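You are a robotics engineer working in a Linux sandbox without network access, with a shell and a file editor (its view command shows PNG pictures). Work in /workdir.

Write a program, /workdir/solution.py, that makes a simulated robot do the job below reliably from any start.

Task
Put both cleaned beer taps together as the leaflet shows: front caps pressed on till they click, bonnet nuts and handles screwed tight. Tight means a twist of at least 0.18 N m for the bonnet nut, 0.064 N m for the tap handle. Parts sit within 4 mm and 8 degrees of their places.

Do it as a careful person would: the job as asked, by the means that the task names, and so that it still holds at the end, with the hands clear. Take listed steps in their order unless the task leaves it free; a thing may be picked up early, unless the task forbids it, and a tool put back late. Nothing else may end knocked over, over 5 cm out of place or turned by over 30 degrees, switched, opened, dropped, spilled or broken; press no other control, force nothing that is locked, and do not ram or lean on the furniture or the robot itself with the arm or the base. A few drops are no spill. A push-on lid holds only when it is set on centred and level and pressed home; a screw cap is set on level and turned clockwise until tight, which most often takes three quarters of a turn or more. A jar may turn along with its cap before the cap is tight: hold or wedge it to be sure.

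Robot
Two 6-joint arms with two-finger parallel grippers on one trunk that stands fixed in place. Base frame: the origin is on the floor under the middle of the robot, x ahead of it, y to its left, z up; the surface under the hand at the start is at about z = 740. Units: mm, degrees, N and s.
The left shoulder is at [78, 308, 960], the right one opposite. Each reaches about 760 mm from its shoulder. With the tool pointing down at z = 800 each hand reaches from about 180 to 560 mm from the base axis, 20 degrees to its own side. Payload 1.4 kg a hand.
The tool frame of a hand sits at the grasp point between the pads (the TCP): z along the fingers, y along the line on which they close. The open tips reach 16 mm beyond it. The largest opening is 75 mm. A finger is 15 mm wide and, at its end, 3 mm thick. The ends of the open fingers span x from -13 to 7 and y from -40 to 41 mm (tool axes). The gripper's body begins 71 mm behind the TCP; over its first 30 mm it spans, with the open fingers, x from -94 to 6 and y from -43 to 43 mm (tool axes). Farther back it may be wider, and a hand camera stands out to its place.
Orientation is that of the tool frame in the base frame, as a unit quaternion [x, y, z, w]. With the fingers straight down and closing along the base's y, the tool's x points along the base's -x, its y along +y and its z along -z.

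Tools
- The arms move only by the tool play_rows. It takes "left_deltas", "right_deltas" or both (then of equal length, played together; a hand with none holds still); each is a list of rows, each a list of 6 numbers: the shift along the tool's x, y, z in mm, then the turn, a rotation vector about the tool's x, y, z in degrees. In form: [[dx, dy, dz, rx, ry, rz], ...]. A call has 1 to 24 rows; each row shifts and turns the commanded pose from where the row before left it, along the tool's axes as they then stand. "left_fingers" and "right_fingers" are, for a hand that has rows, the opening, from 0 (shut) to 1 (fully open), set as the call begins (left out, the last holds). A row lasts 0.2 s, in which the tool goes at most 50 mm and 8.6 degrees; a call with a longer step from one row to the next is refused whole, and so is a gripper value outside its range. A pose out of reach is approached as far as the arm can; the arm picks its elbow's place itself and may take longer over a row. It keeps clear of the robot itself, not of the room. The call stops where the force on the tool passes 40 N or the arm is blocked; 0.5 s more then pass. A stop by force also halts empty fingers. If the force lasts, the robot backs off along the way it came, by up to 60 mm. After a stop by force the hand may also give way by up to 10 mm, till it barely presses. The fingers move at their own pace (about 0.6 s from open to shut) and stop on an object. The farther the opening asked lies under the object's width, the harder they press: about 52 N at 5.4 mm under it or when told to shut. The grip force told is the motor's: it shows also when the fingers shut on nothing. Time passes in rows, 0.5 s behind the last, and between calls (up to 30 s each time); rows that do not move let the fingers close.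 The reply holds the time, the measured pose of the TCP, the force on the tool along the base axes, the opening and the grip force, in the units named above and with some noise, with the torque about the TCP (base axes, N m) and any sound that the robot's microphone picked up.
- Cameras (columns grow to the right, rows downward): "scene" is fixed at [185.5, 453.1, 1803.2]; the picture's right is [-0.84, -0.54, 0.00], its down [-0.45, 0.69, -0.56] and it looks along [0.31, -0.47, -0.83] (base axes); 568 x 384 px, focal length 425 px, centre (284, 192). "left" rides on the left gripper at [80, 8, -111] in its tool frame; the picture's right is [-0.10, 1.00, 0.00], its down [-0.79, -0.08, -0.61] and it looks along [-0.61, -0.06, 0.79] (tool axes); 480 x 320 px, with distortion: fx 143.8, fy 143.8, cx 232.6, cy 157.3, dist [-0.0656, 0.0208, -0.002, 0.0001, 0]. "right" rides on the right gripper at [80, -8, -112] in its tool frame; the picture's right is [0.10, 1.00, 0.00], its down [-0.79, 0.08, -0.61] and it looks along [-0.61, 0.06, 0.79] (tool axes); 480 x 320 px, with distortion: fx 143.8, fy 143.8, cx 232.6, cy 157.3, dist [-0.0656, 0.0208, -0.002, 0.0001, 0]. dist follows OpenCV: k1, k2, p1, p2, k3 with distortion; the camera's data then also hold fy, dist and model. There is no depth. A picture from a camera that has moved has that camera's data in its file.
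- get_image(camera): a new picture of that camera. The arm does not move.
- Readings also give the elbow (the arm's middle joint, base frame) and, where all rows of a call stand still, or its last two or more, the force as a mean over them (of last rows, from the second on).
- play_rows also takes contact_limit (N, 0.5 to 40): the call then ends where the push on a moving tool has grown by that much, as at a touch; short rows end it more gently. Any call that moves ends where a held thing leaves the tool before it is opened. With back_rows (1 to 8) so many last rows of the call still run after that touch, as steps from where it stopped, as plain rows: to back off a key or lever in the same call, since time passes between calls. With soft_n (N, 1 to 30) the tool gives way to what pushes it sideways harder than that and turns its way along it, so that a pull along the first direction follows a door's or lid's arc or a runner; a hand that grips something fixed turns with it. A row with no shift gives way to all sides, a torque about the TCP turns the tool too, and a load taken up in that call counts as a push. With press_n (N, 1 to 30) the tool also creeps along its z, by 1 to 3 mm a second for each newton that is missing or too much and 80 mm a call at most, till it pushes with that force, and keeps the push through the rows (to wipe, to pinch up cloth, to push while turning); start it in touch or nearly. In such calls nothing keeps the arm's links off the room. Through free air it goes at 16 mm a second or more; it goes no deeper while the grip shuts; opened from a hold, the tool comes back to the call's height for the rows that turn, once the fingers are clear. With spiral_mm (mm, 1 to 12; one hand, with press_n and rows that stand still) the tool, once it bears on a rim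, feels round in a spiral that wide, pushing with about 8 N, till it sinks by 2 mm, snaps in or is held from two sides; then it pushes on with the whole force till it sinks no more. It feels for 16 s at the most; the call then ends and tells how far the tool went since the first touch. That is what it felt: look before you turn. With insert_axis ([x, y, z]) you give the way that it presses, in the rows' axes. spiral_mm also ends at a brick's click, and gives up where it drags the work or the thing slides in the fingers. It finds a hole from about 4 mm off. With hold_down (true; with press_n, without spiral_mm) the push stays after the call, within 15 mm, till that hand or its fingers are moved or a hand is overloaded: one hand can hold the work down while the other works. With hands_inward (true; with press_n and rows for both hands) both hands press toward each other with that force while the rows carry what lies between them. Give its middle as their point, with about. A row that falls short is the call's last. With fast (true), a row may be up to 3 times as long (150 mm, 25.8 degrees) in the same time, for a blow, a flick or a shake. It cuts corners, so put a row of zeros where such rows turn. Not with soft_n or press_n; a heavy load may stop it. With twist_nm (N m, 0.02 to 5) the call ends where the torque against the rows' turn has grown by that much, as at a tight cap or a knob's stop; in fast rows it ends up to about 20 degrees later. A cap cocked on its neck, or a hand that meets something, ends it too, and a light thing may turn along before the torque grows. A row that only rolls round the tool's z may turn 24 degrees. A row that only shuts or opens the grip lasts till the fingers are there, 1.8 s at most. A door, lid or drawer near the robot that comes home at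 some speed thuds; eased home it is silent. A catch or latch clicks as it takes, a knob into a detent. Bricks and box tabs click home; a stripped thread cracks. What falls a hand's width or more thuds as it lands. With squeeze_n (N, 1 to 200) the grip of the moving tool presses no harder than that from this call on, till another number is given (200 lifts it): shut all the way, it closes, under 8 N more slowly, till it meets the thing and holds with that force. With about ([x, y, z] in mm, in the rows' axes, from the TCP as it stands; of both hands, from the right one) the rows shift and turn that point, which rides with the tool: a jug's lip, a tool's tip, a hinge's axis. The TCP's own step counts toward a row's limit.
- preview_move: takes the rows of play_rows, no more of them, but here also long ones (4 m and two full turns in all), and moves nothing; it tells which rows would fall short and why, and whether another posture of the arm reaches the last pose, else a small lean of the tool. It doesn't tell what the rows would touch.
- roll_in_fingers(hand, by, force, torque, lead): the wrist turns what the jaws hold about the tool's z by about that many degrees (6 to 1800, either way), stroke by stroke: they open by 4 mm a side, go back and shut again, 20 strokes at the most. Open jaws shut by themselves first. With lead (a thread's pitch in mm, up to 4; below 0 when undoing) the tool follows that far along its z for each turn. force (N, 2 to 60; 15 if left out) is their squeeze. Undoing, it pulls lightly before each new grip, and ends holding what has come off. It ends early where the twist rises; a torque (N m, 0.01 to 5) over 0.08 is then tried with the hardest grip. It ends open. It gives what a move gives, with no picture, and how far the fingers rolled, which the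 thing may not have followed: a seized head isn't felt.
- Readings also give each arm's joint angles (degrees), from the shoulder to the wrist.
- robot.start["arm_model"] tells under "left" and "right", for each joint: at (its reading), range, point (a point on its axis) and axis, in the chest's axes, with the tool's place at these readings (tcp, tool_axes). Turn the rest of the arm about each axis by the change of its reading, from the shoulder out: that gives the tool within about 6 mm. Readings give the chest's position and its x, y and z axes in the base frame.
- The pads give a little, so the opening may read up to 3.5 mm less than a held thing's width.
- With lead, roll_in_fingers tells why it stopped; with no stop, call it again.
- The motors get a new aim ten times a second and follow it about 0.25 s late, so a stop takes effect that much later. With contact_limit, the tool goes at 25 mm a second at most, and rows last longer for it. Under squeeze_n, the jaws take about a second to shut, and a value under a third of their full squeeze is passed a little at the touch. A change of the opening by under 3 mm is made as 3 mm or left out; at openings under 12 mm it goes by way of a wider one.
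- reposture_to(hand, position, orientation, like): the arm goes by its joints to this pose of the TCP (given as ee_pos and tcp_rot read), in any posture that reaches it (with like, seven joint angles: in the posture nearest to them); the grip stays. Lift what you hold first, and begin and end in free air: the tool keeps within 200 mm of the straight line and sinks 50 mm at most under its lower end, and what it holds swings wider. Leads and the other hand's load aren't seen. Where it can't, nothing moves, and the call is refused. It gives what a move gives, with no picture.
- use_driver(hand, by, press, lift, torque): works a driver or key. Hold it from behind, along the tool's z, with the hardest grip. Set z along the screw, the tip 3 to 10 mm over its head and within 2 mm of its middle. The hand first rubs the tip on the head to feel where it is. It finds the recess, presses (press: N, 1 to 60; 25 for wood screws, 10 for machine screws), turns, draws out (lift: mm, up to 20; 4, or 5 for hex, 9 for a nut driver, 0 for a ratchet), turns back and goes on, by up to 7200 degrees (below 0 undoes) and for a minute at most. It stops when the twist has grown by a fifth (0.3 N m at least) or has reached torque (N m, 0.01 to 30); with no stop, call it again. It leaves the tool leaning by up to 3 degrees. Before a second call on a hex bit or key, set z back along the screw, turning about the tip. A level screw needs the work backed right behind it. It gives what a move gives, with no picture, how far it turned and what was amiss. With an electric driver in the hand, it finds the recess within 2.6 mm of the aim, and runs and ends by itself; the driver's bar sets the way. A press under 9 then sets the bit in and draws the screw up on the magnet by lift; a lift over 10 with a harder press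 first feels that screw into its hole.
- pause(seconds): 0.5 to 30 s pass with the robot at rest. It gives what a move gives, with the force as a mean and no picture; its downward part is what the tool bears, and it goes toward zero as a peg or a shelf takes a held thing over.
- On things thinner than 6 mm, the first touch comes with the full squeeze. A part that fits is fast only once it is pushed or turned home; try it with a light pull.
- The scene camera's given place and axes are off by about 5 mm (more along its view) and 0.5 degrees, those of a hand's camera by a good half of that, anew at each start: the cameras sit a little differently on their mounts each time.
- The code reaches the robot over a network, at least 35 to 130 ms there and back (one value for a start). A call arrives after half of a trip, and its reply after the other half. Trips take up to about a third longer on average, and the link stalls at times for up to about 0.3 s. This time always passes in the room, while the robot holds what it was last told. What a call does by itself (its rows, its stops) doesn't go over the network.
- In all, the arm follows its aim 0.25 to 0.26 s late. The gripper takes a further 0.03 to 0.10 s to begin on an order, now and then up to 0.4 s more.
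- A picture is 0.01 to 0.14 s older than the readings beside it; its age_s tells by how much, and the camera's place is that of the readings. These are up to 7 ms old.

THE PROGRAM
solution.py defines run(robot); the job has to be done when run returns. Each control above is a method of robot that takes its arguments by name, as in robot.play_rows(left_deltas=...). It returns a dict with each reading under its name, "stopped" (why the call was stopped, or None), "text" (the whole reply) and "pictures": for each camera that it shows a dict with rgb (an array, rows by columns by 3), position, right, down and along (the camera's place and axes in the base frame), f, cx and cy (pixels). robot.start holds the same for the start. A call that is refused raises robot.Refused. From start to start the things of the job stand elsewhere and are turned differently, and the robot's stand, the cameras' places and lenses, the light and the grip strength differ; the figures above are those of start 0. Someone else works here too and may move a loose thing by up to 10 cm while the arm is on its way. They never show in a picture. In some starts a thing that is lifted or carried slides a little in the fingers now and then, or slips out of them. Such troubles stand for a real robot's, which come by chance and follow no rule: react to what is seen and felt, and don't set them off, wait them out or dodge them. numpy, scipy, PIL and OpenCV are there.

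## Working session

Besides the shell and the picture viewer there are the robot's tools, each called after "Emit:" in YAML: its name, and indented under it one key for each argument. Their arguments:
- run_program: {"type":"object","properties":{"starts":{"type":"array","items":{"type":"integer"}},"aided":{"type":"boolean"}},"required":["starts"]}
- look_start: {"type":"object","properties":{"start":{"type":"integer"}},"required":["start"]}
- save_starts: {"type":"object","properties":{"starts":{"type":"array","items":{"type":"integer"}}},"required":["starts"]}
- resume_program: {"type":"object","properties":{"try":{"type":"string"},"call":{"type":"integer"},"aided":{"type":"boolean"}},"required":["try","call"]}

Start 0 reads:
time_s: 0.0
left_ee_pos: [289.4, 426.4, 1009.2]
left_tcp_rot: [-0.004, 1.0, 0.003, -0.002]
left_ft_force: [-0.4, -1.1, 0.3]
left_wrist_torque: [0.0, 0.0, 0.04]
left_gripper_width: 74.9
left_finger_force: 0.2
left_joint angles: [-24.7, 6.7, 0.0, 90.9, 82.4, 90.4, -24.2]
left_elbow: [106.1, 321.1, 1221.8]
right_ee_pos: [284.6, -171.2, 1012.0]
right_tcp_rot: [-0.004, 1.0, 0.004, -0.002]
right_ft_force: [0.2, 0.9, -0.1]
right_wrist_torque: [0.01, -0.03, 0.01]
right_gripper_width: 74.9
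right_finger_force: 0.0
right_joint angles: [25.4, 6.1, 0.0, 90.9, 83.0, 89.5, 24.8]
right_elbow: [102.9, -278.9, 1223.1]
chest position: [-0.2, -0.0, 960.0]
chest axes: [[1.0, -0.0004, 0.0], [0.0004, 1.0, 0.0], [0.0, 0.0, 1.0]]
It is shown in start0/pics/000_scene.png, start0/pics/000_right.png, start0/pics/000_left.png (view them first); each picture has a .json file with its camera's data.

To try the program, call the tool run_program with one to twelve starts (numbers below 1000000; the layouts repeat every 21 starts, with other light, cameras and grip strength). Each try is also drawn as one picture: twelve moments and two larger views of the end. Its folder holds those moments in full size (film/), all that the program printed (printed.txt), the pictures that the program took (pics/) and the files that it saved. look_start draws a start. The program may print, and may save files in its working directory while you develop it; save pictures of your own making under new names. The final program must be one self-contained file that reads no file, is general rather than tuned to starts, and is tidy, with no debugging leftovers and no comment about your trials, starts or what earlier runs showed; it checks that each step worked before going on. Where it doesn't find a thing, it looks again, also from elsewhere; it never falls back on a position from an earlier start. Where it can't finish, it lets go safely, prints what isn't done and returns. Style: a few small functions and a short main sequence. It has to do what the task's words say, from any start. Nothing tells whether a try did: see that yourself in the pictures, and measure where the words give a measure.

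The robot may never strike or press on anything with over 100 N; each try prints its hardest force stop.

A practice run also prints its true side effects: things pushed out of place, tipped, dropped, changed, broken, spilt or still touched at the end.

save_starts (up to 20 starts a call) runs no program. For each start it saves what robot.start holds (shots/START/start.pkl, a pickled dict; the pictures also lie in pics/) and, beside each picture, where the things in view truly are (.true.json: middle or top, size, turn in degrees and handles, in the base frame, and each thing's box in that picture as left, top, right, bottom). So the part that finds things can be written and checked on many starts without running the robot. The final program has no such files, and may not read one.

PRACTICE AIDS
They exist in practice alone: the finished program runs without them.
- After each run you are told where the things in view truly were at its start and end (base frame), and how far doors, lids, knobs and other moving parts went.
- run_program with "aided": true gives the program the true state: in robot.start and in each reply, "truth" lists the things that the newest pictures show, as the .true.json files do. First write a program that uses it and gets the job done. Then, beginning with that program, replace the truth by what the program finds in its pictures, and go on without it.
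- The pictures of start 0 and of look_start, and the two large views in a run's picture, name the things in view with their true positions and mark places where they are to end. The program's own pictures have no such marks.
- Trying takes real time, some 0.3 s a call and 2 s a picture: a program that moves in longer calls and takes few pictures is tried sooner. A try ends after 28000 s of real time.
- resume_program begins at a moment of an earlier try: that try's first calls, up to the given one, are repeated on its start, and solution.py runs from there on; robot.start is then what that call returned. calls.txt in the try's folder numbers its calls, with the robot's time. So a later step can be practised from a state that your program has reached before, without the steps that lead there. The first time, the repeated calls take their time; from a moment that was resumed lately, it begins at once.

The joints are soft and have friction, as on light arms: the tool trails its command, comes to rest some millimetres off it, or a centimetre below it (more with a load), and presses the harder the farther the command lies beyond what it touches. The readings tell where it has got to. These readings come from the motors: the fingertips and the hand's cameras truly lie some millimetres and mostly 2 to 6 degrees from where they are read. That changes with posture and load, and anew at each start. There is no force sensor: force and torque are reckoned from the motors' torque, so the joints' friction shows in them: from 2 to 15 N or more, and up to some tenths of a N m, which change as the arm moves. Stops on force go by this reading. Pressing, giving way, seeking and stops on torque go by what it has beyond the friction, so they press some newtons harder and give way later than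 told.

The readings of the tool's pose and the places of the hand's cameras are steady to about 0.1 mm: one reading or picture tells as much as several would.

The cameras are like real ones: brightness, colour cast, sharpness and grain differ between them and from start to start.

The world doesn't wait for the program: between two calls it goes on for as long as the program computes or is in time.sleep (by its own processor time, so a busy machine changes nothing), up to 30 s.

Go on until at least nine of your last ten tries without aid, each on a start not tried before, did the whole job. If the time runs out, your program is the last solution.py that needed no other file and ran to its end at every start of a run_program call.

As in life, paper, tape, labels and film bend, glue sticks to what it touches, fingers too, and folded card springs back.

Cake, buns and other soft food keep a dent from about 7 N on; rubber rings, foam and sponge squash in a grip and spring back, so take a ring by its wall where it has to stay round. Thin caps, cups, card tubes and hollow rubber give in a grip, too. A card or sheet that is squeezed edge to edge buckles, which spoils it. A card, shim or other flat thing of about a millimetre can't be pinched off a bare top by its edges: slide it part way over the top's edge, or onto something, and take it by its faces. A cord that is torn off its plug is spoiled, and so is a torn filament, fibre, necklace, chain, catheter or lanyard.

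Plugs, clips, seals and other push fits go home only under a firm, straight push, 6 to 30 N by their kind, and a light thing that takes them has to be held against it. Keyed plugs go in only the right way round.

```bash
cd /workdir; ls -laR . | head -50; cat start0/pics/*.json; nproc; free -g; python3 -V; pip list 2>/dev/null
```

```text
.:
total 16
drwxr-xr-x  4 agent agent 4096 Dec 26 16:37 .
drwxr-xr-x 22 root  root  4096 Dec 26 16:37 ..
drwxr-xr-x  2 agent agent 4096 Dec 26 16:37 pics
drwxr-xr-x  3 agent agent 4096 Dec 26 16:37 start0

./pics:
total 8
drwxr-xr-x 2 agent agent 4096 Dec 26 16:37 .
drwxr-xr-x 4 agent agent 4096 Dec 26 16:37 ..

./start0:
total 12
drwxr-xr-x 3 agent agent 4096 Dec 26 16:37 .
drwxr-xr-x 4 agent agent 4096 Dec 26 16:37 ..
drwxr-xr-x 2 agent agent 4096 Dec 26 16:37 pics

./start0/pics:
total 776
drwxr-xr-x 2 agent agent   4096 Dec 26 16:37 .
drwxr-xr-x 3 agent agent   4096 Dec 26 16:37 ..
-rw-r--r-- 1 agent agent    275 Jan  1  1970 000_left.json
-rw-r--r-- 1 agent agent 199612 Jan  1  1970 000_left.png
-rw-r--r-- 1 agent agent    275 Jan  1  1970 000_right.json
-rw-r--r-- 1 agent agent 203011 Jan  1  1970 000_right.png
-rw-r--r-- 1 agent agent    195 Jan  1  1970 000_scene.json
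-rw-r--r-- 1 agent agent 365041 Jan  1  1970 000_scene.png
{"position": [210.1, 432.4, 1120.7], "right": [0.0876, 0.9961, 0.0046], "down": [0.7892, -0.0723, 0.6099], "along": [0.6079, -0.0498, -0.7925], "f": 143.8, "cx": 232.6, "cy": 157.3, "fy": 143.8, "dist": [-0.0656, 0.0208, -0.002, 0.0001, 0], "model": "radial", "age_s": 0.041}{"position": [205.5, -181.3, 1123.9], "right": [-0.1076, 0.9941, 0.0076], "down": [0.7881, 0.0807, 0.6103], "along": [0.6061, 0.0716, -0.7921], "f": 143.8, "cx": 232.6, "cy": 157.3, "fy": 143.8, "dist": [-0.0656, 0.0208, -0.002, 0.0001, 0], "model": "radial", "age_s": 0.036}{"position": [185.5, 453.1, 1803.2], "right": [-0.8408, -0.5413, 0.0], "down": [-0.447, 0.6944, -0.564], "along": [0.3053, -0.4742, -0.8258], "f": 425.4, "cx": 284.0, "cy": 192.0, "age_s": 0.062}2
               total        used        free      shared  buff/cache   available
Mem:               3           0           3           0           0           3
Swap:              0           0           0
Python 3.13.15
```

View /workdir/start0/pics/000_scene.png

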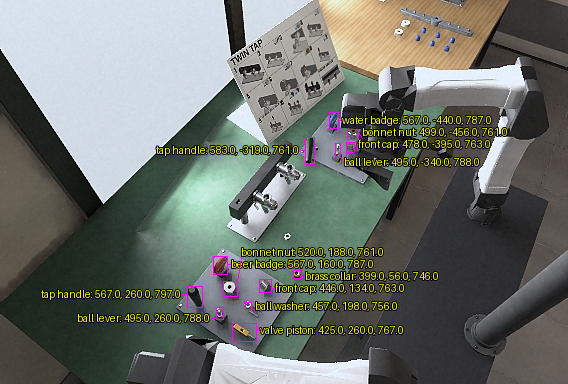

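View /workdir/start0/pics/000_right.png

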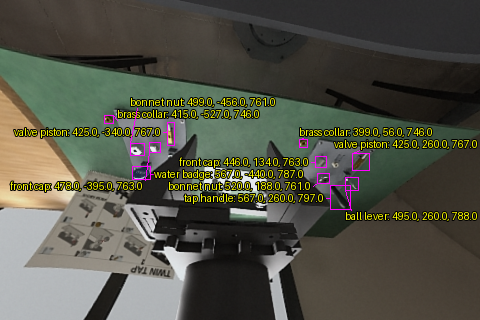

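View /workdir/start0/pics/000_left.png

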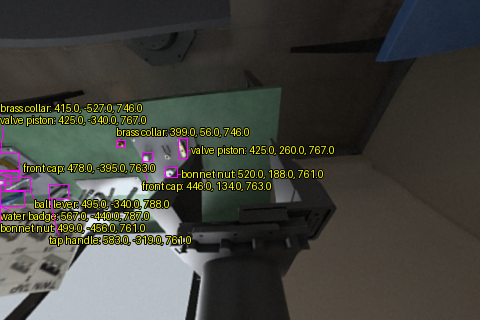

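Emit:
save_starts:
  starts: [0,1,2,3,4,5,6,7,8,9,10,11,12,13,14,15,16,17,18,19]

```text
shots/0: start.pkl, pics/000_scene.true.json, pics/000_right.true.json, pics/000_left.true.json
shots/1: start.pkl, pics/000_scene.true.json, pics/000_right.true.json, pics/000_left.true.json
shots/2: start.pkl, pics/000_scene.true.json, pics/000_right.true.json, pics/000_left.true.json
shots/3: start.pkl, pics/000_scene.true.json, pics/000_right.true.json, pics/000_left.true.json
shots/4: start.pkl, pics/000_scene.true.json, pics/000_right.true.json, pics/000_left.true.json
shots/5: start.pkl, pics/000_scene.true.json, pics/000_right.true.json, pics/000_left.true.json
shots/6: start.pkl, pics/000_scene.true.json, pics/000_right.true.json, pics/000_left.true.json
shots/7: start.pkl, pics/000_scene.true.json, pics/000_right.true.json, pics/000_left.true.json
shots/8: start.pkl, pics/000_scene.true.json, pics/000_right.true.json, pics/000_left.true.json
shots/9: start.pkl, pics/000_scene.true.json, pics/000_right.true.json, pics/000_left.true.json
shots/10: start.pkl, pics/000_scene.true.json, pics/000_right.true.json, pics/000_left.true.json
shots/11: start.pkl, pics/000_scene.true.json, pics/000_right.true.json, pics/000_left.true.json
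shots/12: start.pkl, pics/000_scene.true.json, pics/000_right.true.json, pics/000_left.true.json
shots/13: start.pkl, pics/000_scene.true.json, pics/000_right.true.json, pics/000_left.true.json
shots/14: start.pkl, pics/000_scene.true.json, pics/000_right.true.json, pics/000_left.true.json
shots/15: start.pkl, pics/000_scene.true.json, pics/000_right.true.json, pics/000_left.true.json
shots/16: start.pkl, pics/000_scene.true.json, pics/000_right.true.json, pics/000_left.true.json
shots/17: start.pkl, pics/000_scene.true.json, pics/000_right.true.json, pics/000_left.true.json
shots/18: start.pkl, pics/000_scene.true.json, pics/000_right.true.json, pics/000_left.true.json
shots/19: start.pkl, pics/000_scene.true.json, pics/000_right.true.json, pics/000_left.true.json
```

Emit:
look_start:
  start: 1

```text
time_s: 0.0
left_ee_pos: [303.1, 135.2, 1014.2]
left_tcp_rot: [0.005, 1.0, -0.004, 0.0]
left_ft_force: [0.4, 0.0, -0.1]
left_wrist_torque: [-0.01, 0.0, 0.01]
left_gripper_width: 74.9
left_finger_force: 0.1
left_joint angles: [29.7, 13.3, 0.0, 82.0, 84.5, 89.6, 29.1]
left_elbow: [130.0, 260.0, 1217.0]
right_ee_pos: [275.4, -447.2, 1009.7]
right_tcp_rot: [0.006, 1.0, -0.004, -0.003]
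right_ft_force: [-0.2, -1.0, -0.3]
right_wrist_torque: [-0.06, 0.01, 0.03]
right_gripper_width: 74.9
right_finger_force: 0.1
right_joint angles: [-29.3, 6.1, 0.0, 91.5, 82.5, 90.6, -28.6]
right_elbow: [102.0, -322.9, 1223.1]
chest position: [-0.1, 0.1, 960.1]
chest axes: [[1.0, -0.0004, 0.0], [0.0004, 1.0, 0.0], [0.0, 0.0, 1.0]]
pictures: runs/002_start1/pics/000_scene.png, runs/002_start1/pics/000_right.png, runs/002_start1/pics/000_left.png
```

```bash
cd /workdir; cat shots/0/pics/000_scene.true.json; echo; python3 -c "
import pickle
s=pickle.load(open('shots/0/start.pkl','rb'))
for k,v in s.items():
    if k=='pictures':
        for c,p in v.items():
            print(c,{a:(b if a!='rgb' else b.shape) for a,b in p.items()})
    else: print(k,v)
"; python3 -c "
import sys
for m in ['numpy','scipy','cv2','PIL','matplotlib','sklearn','torch','skimage','numba','mujoco']:
    try:
        x=__import__(m); print(m,x.__version__)
    except Exception as e: print(m,'no')
"; which gcc g++ cc clang
```

```text
{"time_s": 0.0, "things": [{"name": "valve piston", "centre": [425.0, 260.0, 767.0], "size": [11.0, 68.0, 11.0], "yaw": -90.0, "tilt": 0, "foot_top_z": [762.0, 773.0], "box": [232, 323, 256, 341]}, {"name": "ball lever", "centre": [495.0, 260.0, 788.0], "size": [16.0, 16.0, 68.0], "yaw": -90.0, "tilt": 0, "foot_top_z": [754.0, 822.0], "box": [216, 307, 223, 319]}, {"name": "ball washer", "centre": [457.0, 198.0, 756.0], "size": [16.0, 16.0, 12.0], "yaw": -84.0, "tilt": 0, "foot_top_z": [750.0, 762.0], "box": [245, 302, 251, 309]}, {"name": "brass collar", "centre": [399.0, 56.0, 746.0], "size": [20.0, 20.0, 12.0], "yaw": -64.0, "tilt": 0, "foot_top_z": [740.0, 752.0], "box": [293, 270, 301, 278]}, {"name": "beer badge", "centre": [567.0, 160.0, 787.0], "size": [50.0, 6.0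, 71.0], "yaw": -90.0, "tilt": 0, "foot_top_z": [752.0, 823.0], "box": [213, 256, 227, 274]}, {"name": "valve piston", "centre": [425.0, -340.0, 767.0], "size": [11.0, 68.0, 11.0], "yaw": -90.0, "tilt": 0, "foot_top_z": [762.0, 773.0]}, {"name": "ball lever", "centre": [495.0, -340.0, 788.0], "size": [16.0, 16.0, 68.0], "yaw": -90.0, "tilt": 0, "foot_top_z": [754.0, 822.0], "box": [335, 143, 340, 157]}, {"name": "brass collar", "centre": [415.0, -527.0, 746.0], "size": [20.0, 20.0, 12.0], "yaw": -25.0, "tilt": 0, "foot_top_z": [740.0, 752.0]}, {"name": "water badge", "centre": [567.0, -440.0, 787.0], "size": [50.0, 6.0, 71.0], "yaw": -90.0, "tilt": 0, "foot_top_z": [752.0, 823.0], "box": [329, 112, 338, 128]}, {"name": "front cap", "centre": [446.0, 134.0, 763.0], "size": [27.0, 27.0, 20.0], "yaw": -105.0, "tilt": 90, "foot_top_z": [750.0, 777.0], "box": [259, 279, 271, 292]}, {"name": "bonnet nut", "centre": [520.0, 188.0, 761.0], "size": [33.0, 33.0, 22.0], "yaw": -57.0, "tilt": 0, "foot_top_z": [750.0, 772.0], "box": [223, 281, 237, 296]}, {"name": "tap handle", "centre": [567.0, 260.0, 797.0], "size": [26.0, 26.0, 94.0], "yaw": -90.0, "tilt": 0, "foot_top_z": [750.0, 844.0], "box": [187, 286, 202, 307]}, {"name": "front cap", "centre": [478.0, -395.0, 763.0], "size": [27.0, 27.0, 20.0], "yaw": -74.0, "tilt": 90, "foot_top_z": [750.0, 777.0], "box": [346, 142, 354, 152]}, {"name": "bonnet nut", "centre": [499.0, -456.0, 761.0], "size": [33.0, 33.0, 22.0], "yaw": -151.0, "tilt": 0, "foot_top_z": [750.0, 772.0], "box": [347, 129, 358, 139]}, {"name": "tap handle", "centre": [583.0, -319.0, 761.0], "size": [26.0, 26.0, 94.0], "yaw": 31.0, "tilt": 86, "foot_top_z": [739.0, 782.0], "box": [305, 137, 314, 164]}]}
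stopped None
text time_s: 0.0
left_ee_pos: [289.4, 426.4, 1009.2]
left_tcp_rot: [-0.004, 1.0, 0.003, -0.002]
left_ft_force: [-0.4, -1.1, 0.3]
left_wrist_torque: [0.0, 0.0, 0.04]
left_gripper_width: 74.9
left_finger_force: 0.2
left_joint angles: [-24.7, 6.7, 0.0, 90.9, 82.4, 90.4, -24.2]
left_elbow: [106.1, 321.1, 1221.8]
right_ee_pos: [284.6, -171.2, 1012.0]
right_tcp_rot: [-0.004, 1.0, 0.004, -0.002]
right_ft_force: [0.2, 0.9, -0.1]
right_wrist_torque: [0.01, -0.03, 0.01]
right_gripper_width: 74.9
right_finger_force: 0.0
right_joint angles: [25.4, 6.1, 0.0, 90.9, 83.0, 89.5, 24.8]
right_elbow: [102.9, -278.9, 1223.1]
chest position: [-0.2, -0.0, 960.0]
chest axes: [[1.0, -0.0004, 0.0], [0.0004, 1.0, 0.0], [0.0, 0.0, 1.0]]
time_s 0.0
left_ee_pos [289.4, 426.4, 1009.2]
left_tcp_rot [-0.004, 1.0, 0.003, -0.002]
left_ft_force [-0.4, -1.1, 0.3]
left_wrist_torque [0.0, 0.0, 0.04]
left_gripper_width 74.9
left_finger_force 0.2
left_joint angles [-24.7, 6.7, 0.0, 90.9, 82.4, 90.4, -24.2]
left_elbow [106.1, 321.1, 1221.8]
right_ee_pos [284.6, -171.2, 1012.0]
right_tcp_rot [-0.004, 1.0, 0.004, -0.002]
right_ft_force [0.2, 0.9, -0.1]
right_wrist_torque [0.01, -0.03, 0.01]
right_gripper_width 74.9
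right_finger_force 0.0
right_joint angles [25.4, 6.1, 0.0, 90.9, 83.0, 89.5, 24.8]
right_elbow [102.9, -278.9, 1223.1]
chest position [-0.2, -0.0, 960.0]
chest axes [[1.0, -0.0004, 0.0], [0.0004, 1.0, 0.0], [0.0, 0.0, 1.0]]
scene {'position': array([ 185.5,  453.1, 1803.2]), 'right': array([-0.8408, -0.5413,  0.    ]), 'down': array([-0.447 ,  0.6944, -0.564 ]), 'along': array([ 0.3053, -0.4742, -0.8258]), 'f': 425.4, 'cx': 284.0, 'cy': 192.0, 'age_s': 0.062, 'rgb': (384, 568, 3)}
right {'position': array([ 205.5, -181.3, 1123.9]), 'right': array([-0.1076,  0.9941,  0.0076]), 'down': array([0.7881, 0.0807, 0.6103]), 'along': array([ 0.6061,  0.0716, -0.7921]), 'f': 143.8, 'cx': 232.6, 'cy': 157.3, 'fy': 143.8, 'dist': array([-0.0656,  0.0208, -0.002 ,  0.0001,  0.    ]), 'model': 'radial', 'age_s': 0.036, 'rgb': (320, 480, 3)}
left {'position': array([ 210.1,  432.4, 1120.7]), 'right': array([0.0876, 0.9961, 0.0046]), 'down': array([ 0.7892, -0.0723,  0.6099]), 'along': array([ 0.6079, -0.0498, -0.7925]), 'f': 143.8, 'cx': 232.6, 'cy': 157.3, 'fy': 143.8, 'dist': array([-0.0656,  0.0208, -0.002 ,  0.0001,  0.    ]), 'model': 'radial', 'age_s': 0.041, 'rgb': (320, 480, 3)}
arm_model {'left': {'at': [-24.73, 6.66, 0.0, 90.94, 82.43, 90.36, -24.2], 'range': [[-148.0, 173.0], [-88.0, 118.0], [0.0, 0.0], [2.0, 175.0], [-88.0, 88.0], [2.0, 178.0], [-118.0, 118.0]], 'point': [[60.0, 300.0, -40.9], [78.2, 308.3, 0.0], [78.2, 308.3, 0.0], [106.0, 321.2, 262.2], [333.8, 426.1, 289.3], [369.6, 442.6, 215.3], [333.6, 426.3, 180.0]], 'axis': [[0.0, 0.0, -1.0], [-0.4183, 0.9083, 0.0], [0.0, 0.0, 0.0], [-0.4183, 0.9083, 0.0], [-0.4183, 0.9083, 0.0], [0.9083, 0.4183, -0.0006], [0.0032, -0.0054, 1.0]], 'slides': [False, False, False, False, False, False, False], 'tcp': [289.2, 426.6, 49.1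], 'tool_axes': [[-1.0, -0.0092, 0.0031], [-0.0092, 0.9999, 0.0054], [-0.0032, 0.0054, -1.0]]}, 'right': {'at': [25.41, 6.1, 0.0, 90.89, 83.04, 89.48, 24.85], 'range': [[-148.0, 173.0], [-88.0, 118.0], [0.0, 0.0], [2.0, 175.0], [-88.0, 88.0], [2.0, 178.0], [-118.0, 118.0]], 'point': [[60.0, -300.0, -40.9], [78.1, -291.4, 0.0], [78.1, -291.4, 0.0], [103.4, -279.4, 262.5], [329.6, -171.9, 292.2], [365.3, -155.0, 218.2], [329.5, -171.6, 182.9]], 'axis': [[0.0, 0.0, 1.0], [-0.4291, 0.9033, 0.0], [0.0, 0.0, 0.0], [-0.4291, 0.9033, 0.0], [-0.4291, 0.9033, 0.0], [-0.9033, -0.4291, 0.0005], [-0.0043, 0.008, -1.0]], 'slides': [False, False, False, False, False, False, False], 'tcp': [284.9, -171.0, 52.1], 'tool_axes': [[-0.9999, -0.0098, 0.0042], [-0.0098, 0.9999, 0.0081], [-0.0043, 0.008, -1.0]]}}
numpy 2.3.5
scipy 1.16.1
cv2 4.12.0
PIL 12.3.0
matplotlib no
sklearn no
torch no
skimage no
numba no
mujoco 3.10.0which: no gcc in (/usr/local/sbin:/usr/local/bin:/usr/sbin:/usr/bin:/sbin:/bin)
which: no g++ in (/usr/local/sbin:/usr/local/bin:/usr/sbin:/usr/bin:/sbin:/bin)
which: no cc in (/usr/local/sbin:/usr/local/bin:/usr/sbin:/usr/bin:/sbin:/bin)
which: no clang in (/usr/local/sbin:/usr/local/bin:/usr/sbin:/usr/bin:/sbin:/bin)
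```

View /workdir/runs/002_start1/pics/000_scene.png

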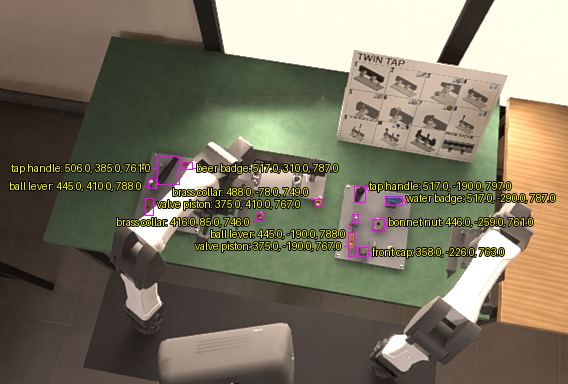

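```bash
cd /workdir; cat > tl.py <<'E'
import json,glob,sys
for s in map(int,sys.argv[1:]):
    seen={}
    for c in ['scene','left','right']:
        for t in json.load(open(f'shots/{s}/pics/000_{c}.true.json'))['things']:
            seen[(t['name'],tuple(t['centre']))]=t
    print('--',s, json.load(open(f'shots/{s}/pics/000_scene.json'))['position'])
    for k,t in sorted(seen.items(),key=lambda kv:(kv[0][0],-kv[0][1][1])):
        print('  ',t['name'],t['centre'],t['size'],t['yaw'],t['tilt'],t['foot_top_z'],{a:b for a,b in t.items() if a not in('name','centre','size','yaw','tilt','foot_top_z','box')} or '')
E
python3 tl.py 0 1 2 3 4 5
python3 -c "
import cv2,numpy as np
for g in range(0,20,4):
    ims=[cv2.resize(cv2.imread(f'shots/{s}/pics/000_scene.png'),None,fx=1.6,fy=1.6,interpolation=cv2.INTER_CUBIC) for s in range(g,g+4)]
    cv2.imwrite(f'pics/m{g}.png',np.vstack([np.hstack(ims[:2]),np.hstack(ims[2:])]))
"
```

```text
-- 0 [185.5, 453.1, 1803.2]
   ball lever [495.0, 260.0, 788.0] [16.0, 16.0, 68.0] -90.0 0 [754.0, 822.0] 
   ball lever [495.0, -340.0, 788.0] [16.0, 16.0, 68.0] -90.0 0 [754.0, 822.0] 
   ball washer [457.0, 198.0, 756.0] [16.0, 16.0, 12.0] -84.0 0 [750.0, 762.0] 
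   beer badge [567.0, 160.0, 787.0] [50.0, 6.0, 71.0] -90.0 0 [752.0, 823.0] 
   bonnet nut [520.0, 188.0, 761.0] [33.0, 33.0, 22.0] -57.0 0 [750.0, 772.0] 
   bonnet nut [499.0, -456.0, 761.0] [33.0, 33.0, 22.0] -151.0 0 [750.0, 772.0] 
   brass collar [399.0, 56.0, 746.0] [20.0, 20.0, 12.0] -64.0 0 [740.0, 752.0] 
   brass collar [415.0, -527.0, 746.0] [20.0, 20.0, 12.0] -25.0 0 [740.0, 752.0] 
   front cap [446.0, 134.0, 763.0] [27.0, 27.0, 20.0] -105.0 90 [750.0, 777.0] 
   front cap [478.0, -395.0, 763.0] [27.0, 27.0, 20.0] -74.0 90 [750.0, 777.0] 
   tap handle [567.0, 260.0, 797.0] [26.0, 26.0, 94.0] -90.0 0 [750.0, 844.0] 
   tap handle [583.0, -319.0, 761.0] [26.0, 26.0, 94.0] 31.0 86 [739.0, 782.0] 
   valve piston [425.0, 260.0, 767.0] [11.0, 68.0, 11.0] -90.0 0 [762.0, 773.0] 
   valve piston [425.0, -340.0, 767.0] [11.0, 68.0, 11.0] -90.0 0 [762.0, 773.0] 
   water badge [567.0, -440.0, 787.0] [50.0, 6.0, 71.0] -90.0 0 [752.0, 823.0] 
-- 1 [-25.8, -67.0, 2244.2]
   ball lever [445.0, 410.0, 788.0] [16.0, 16.0, 68.0] -90.0 0 [754.0, 822.0] 
   ball lever [445.0, -190.0, 788.0] [16.0, 16.0, 68.0] -90.0 0 [754.0, 822.0] 
   ball washer [382.0, -304.0, 756.0] [16.0, 16.0, 12.0] 84.0 0 [750.0, 762.0] 
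   beer badge [517.0, 310.0, 787.0] [50.0, 6.0, 71.0] -90.0 0 [752.0, 823.0] 
   bonnet nut [471.0, 300.0, 761.0] [33.0, 33.0, 22.0] -76.0 0 [750.0, 772.0] 
   bonnet nut [446.0, -259.0, 761.0] [33.0, 33.0, 22.0] -142.0 0 [750.0, 772.0] 
   brass collar [416.0, 85.0, 746.0] [20.0, 20.0, 12.0] 18.0 0 [740.0, 752.0] 
   brass collar [488.0, -78.0, 749.0] [20.0, 20.0, 12.0] -104.0 24 [739.0, 760.0] 
   front cap [379.0, 302.0, 763.0] [27.0, 27.0, 20.0] -81.0 90 [750.0, 777.0] 
   front cap [358.0, -226.0, 763.0] [27.0, 27.0, 20.0] -84.0 90 [750.0, 777.0] 
   tap handle [506.0, 385.0, 761.0] [26.0, 26.0, 94.0] -19.0 87 [746.0, 777.0] 
   tap handle [517.0, -190.0, 797.0] [26.0, 26.0, 94.0] -90.0 0 [750.0, 844.0] 
   valve piston [375.0, 410.0, 767.0] [11.0, 68.0, 11.0] -90.0 0 [762.0, 773.0] 
   valve piston [375.0, -190.0, 767.0] [11.0, 68.0, 11.0] -90.0 0 [762.0, 773.0] 
   water badge [517.0, -290.0, 787.0] [50.0, 6.0, 71.0] -90.0 0 [752.0, 823.0] 
-- 2 [180.0, 757.5, 1980.0]
   ball lever [445.0, 310.0, 788.0] [16.0, 16.0, 68.0] -90.0 0 [754.0, 822.0] 
   ball lever [445.0, -290.0, 788.0] [16.0, 16.0, 68.0] -90.0 0 [754.0, 822.0] 
   beer badge [517.0, 210.0, 787.0] [50.0, 6.0, 71.0] -90.0 0 [752.0, 823.0] 
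   bonnet nut [454.0, 226.0, 761.0] [33.0, 33.0, 22.0] -87.0 0 [750.0, 772.0] 
   bonnet nut [437.0, -364.0, 761.0] [33.0, 33.0, 22.0] -165.0 0 [750.0, 772.0] 
   brass collar [513.0, 400.0, 746.0] [20.0, 20.0, 12.0] 74.0 0 [740.0, 752.0] 
   brass collar [612.0, -490.0, 746.0] [20.0, 20.0, 12.0] -75.0 0 [740.0, 752.0] 
   front cap [397.0, 215.0, 763.0] [27.0, 27.0, 20.0] -98.0 90 [750.0, 777.0] 
   front cap [362.0, -376.0, 763.0] [27.0, 27.0, 20.0] -101.0 90 [750.0, 777.0] 
   tap handle [517.0, 293.0, 761.0] [26.0, 26.0, 94.0] 96.0 87 [743.0, 779.0] 
   tap handle [517.0, -290.0, 797.0] [26.0, 26.0, 94.0] -90.0 0 [750.0, 844.0] 
   valve piston [375.0, 310.0, 767.0] [11.0, 68.0, 11.0] -90.0 0 [762.0, 773.0] 
   valve piston [375.0, -290.0, 767.0] [11.0, 68.0, 11.0] -90.0 0 [762.0, 773.0] 
   water badge [517.0, -390.0, 787.0] [50.0, 6.0, 71.0] -90.0 0 [752.0, 823.0] 
-- 3 [-43.4, -767.1, 1233.1]
   ball lever [445.0, 360.0, 788.0] [16.0, 16.0, 68.0] -90.0 0 [754.0, 822.0] 
   ball lever [445.0, -240.0, 788.0] [16.0, 16.0, 68.0] -90.0 0 [754.0, 822.0] 
   ball washer [539.0, 86.0, 752.0] [16.0, 16.0, 12.0] 96.0 0 [746.0, 758.0] 
   ball washer [416.0, -62.0, 746.0] [16.0, 16.0, 12.0] -149.0 0 [740.0, 752.0] 
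   beer badge [517.0, 260.0, 787.0] [50.0, 6.0, 71.0] -90.0 0 [752.0, 823.0] 
   bonnet nut [410.0, 243.0, 761.0] [33.0, 33.0, 22.0] -88.0 0 [750.0, 772.0] 
   bonnet nut [465.0, -291.0, 761.0] [33.0, 33.0, 22.0] -127.0 0 [750.0, 772.0] 
   brass collar [621.0, 333.0, 746.0] [20.0, 20.0, 12.0] -155.0 0 [740.0, 752.0] 
   brass collar [332.0, -279.0, 756.0] [20.0, 20.0, 12.0] -93.0 0 [750.0, 762.0] 
   front cap [420.0, 312.0, 763.0] [27.0, 27.0, 20.0] -85.0 90 [750.0, 777.0] 
   front cap [377.0, -326.0, 763.0] [27.0, 27.0, 20.0] -60.0 90 [750.0, 777.0] 
   tap handle [499.0, 315.0, 761.0] [26.0, 26.0, 94.0] -97.0 87 [746.0, 777.0] 
   tap handle [517.0, -240.0, 797.0] [26.0, 26.0, 94.0] -90.0 0 [750.0, 844.0] 
   valve piston [372.0, 360.0, 767.0] [11.0, 68.0, 11.0] -90.0 0 [762.0, 773.0] 
   valve piston [375.0, -240.0, 767.0] [11.0, 68.0, 11.0] -90.0 0 [762.0, 773.0] 
   water badge [517.0, -340.0, 787.0] [50.0, 6.0, 71.0] -90.0 0 [752.0, 823.0] 
-- 4 [-40.9, 925.4, 1792.2]
   ball lever [445.0, 410.0, 788.0] [16.0, 16.0, 68.0] -90.0 0 [754.0, 822.0] 
   ball lever [445.0, -190.0, 788.0] [16.0, 16.0, 68.0] -90.0 0 [754.0, 822.0] 
   ball washer [345.0, 352.0, 756.0] [16.0, 16.0, 12.0] -72.0 0 [750.0, 762.0] 
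   beer badge [517.0, 310.0, 787.0] [50.0, 6.0, 71.0] -90.0 0 [752.0, 823.0] 
   bonnet nut [381.0, 301.0, 761.0] [33.0, 33.0, 22.0] -101.0 0 [750.0, 772.0] 
   bonnet nut [476.0, -318.0, 761.0] [33.0, 33.0, 22.0] -66.0 0 [750.0, 772.0] 
   brass collar [613.0, -229.0, 746.0] [20.0, 20.0, 12.0] 78.0 0 [740.0, 752.0] 
   front cap [382.0, 350.0, 768.0] [27.0, 27.0, 20.0] -90.0 90 [754.0, 781.0] 
   front cap [353.0, -282.0, 760.0] [27.0, 27.0, 20.0] 11.0 180 [750.0, 770.0] 
   tap handle [436.0, 333.0, 761.0] [26.0, 26.0, 94.0] -91.0 87 [746.0, 777.0] 
   tap handle [498.0, -227.0, 761.0] [26.0, 26.0, 94.0] 87.0 87 [746.0, 777.0] 
   valve piston [375.0, 410.0, 767.0] [11.0, 68.0, 11.0] -90.0 0 [762.0, 773.0] 
   valve piston [375.0, -190.0, 767.0] [11.0, 68.0, 11.0] -90.0 0 [762.0, 773.0] 
   water badge [517.0, -290.0, 787.0] [50.0, 6.0, 71.0] -90.0 0 [752.0, 823.0] 
-- 5 [107.9, -905.5, 1934.8]
   ball lever [445.0, 310.0, 788.0] [16.0, 16.0, 68.0] -90.0 0 [754.0, 822.0] 
   ball lever [445.0, -290.0, 788.0] [16.0, 16.0, 68.0] -90.0 0 [754.0, 822.0] 
   ball washer [528.0, -476.0, 746.0] [16.0, 16.0, 12.0] -15.0 180 [740.0, 752.0] 
   beer badge [517.0, 210.0, 787.0] [50.0, 6.0, 71.0] -90.0 0 [752.0, 823.0] 
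   bonnet nut [443.0, 199.0, 761.0] [33.0, 33.0, 22.0] 32.0 0 [750.0, 772.0] 
   bonnet nut [451.0, -338.0, 761.0] [33.0, 33.0, 22.0] 83.0 0 [750.0, 772.0] 
   brass collar [379.0, -34.0, 746.0] [20.0, 20.0, 12.0] -75.0 0 [740.0, 752.0] 
   brass collar [278.0, -358.0, 746.0] [20.0, 20.0, 12.0] 21.0 0 [740.0, 752.0] 
   front cap [373.0, 225.0, 763.0] [27.0, 27.0, 20.0] -111.0 90 [750.0, 777.0] 
   front cap [431.0, -390.0, 763.0] [27.0, 27.0, 20.0] -106.0 90 [750.0, 777.0] 
   tap handle [517.0, 310.0, 797.0] [26.0, 26.0, 94.0] -90.0 0 [750.0, 844.0] 
   tap handle [517.0, -290.0, 797.0] [26.0, 26.0, 94.0] -90.0 0 [750.0, 844.0] 
   valve piston [375.0, 310.0, 767.0] [11.0, 68.0, 11.0] -90.0 0 [762.0, 773.0] 
   valve piston [375.0, -290.0, 767.0] [11.0, 68.0, 11.0] -90.0 0 [762.0, 773.0] 
   water badge [517.0, -390.0, 787.0] [50.0, 6.0, 71.0] -90.0 0 [752.0, 823.0] 
```

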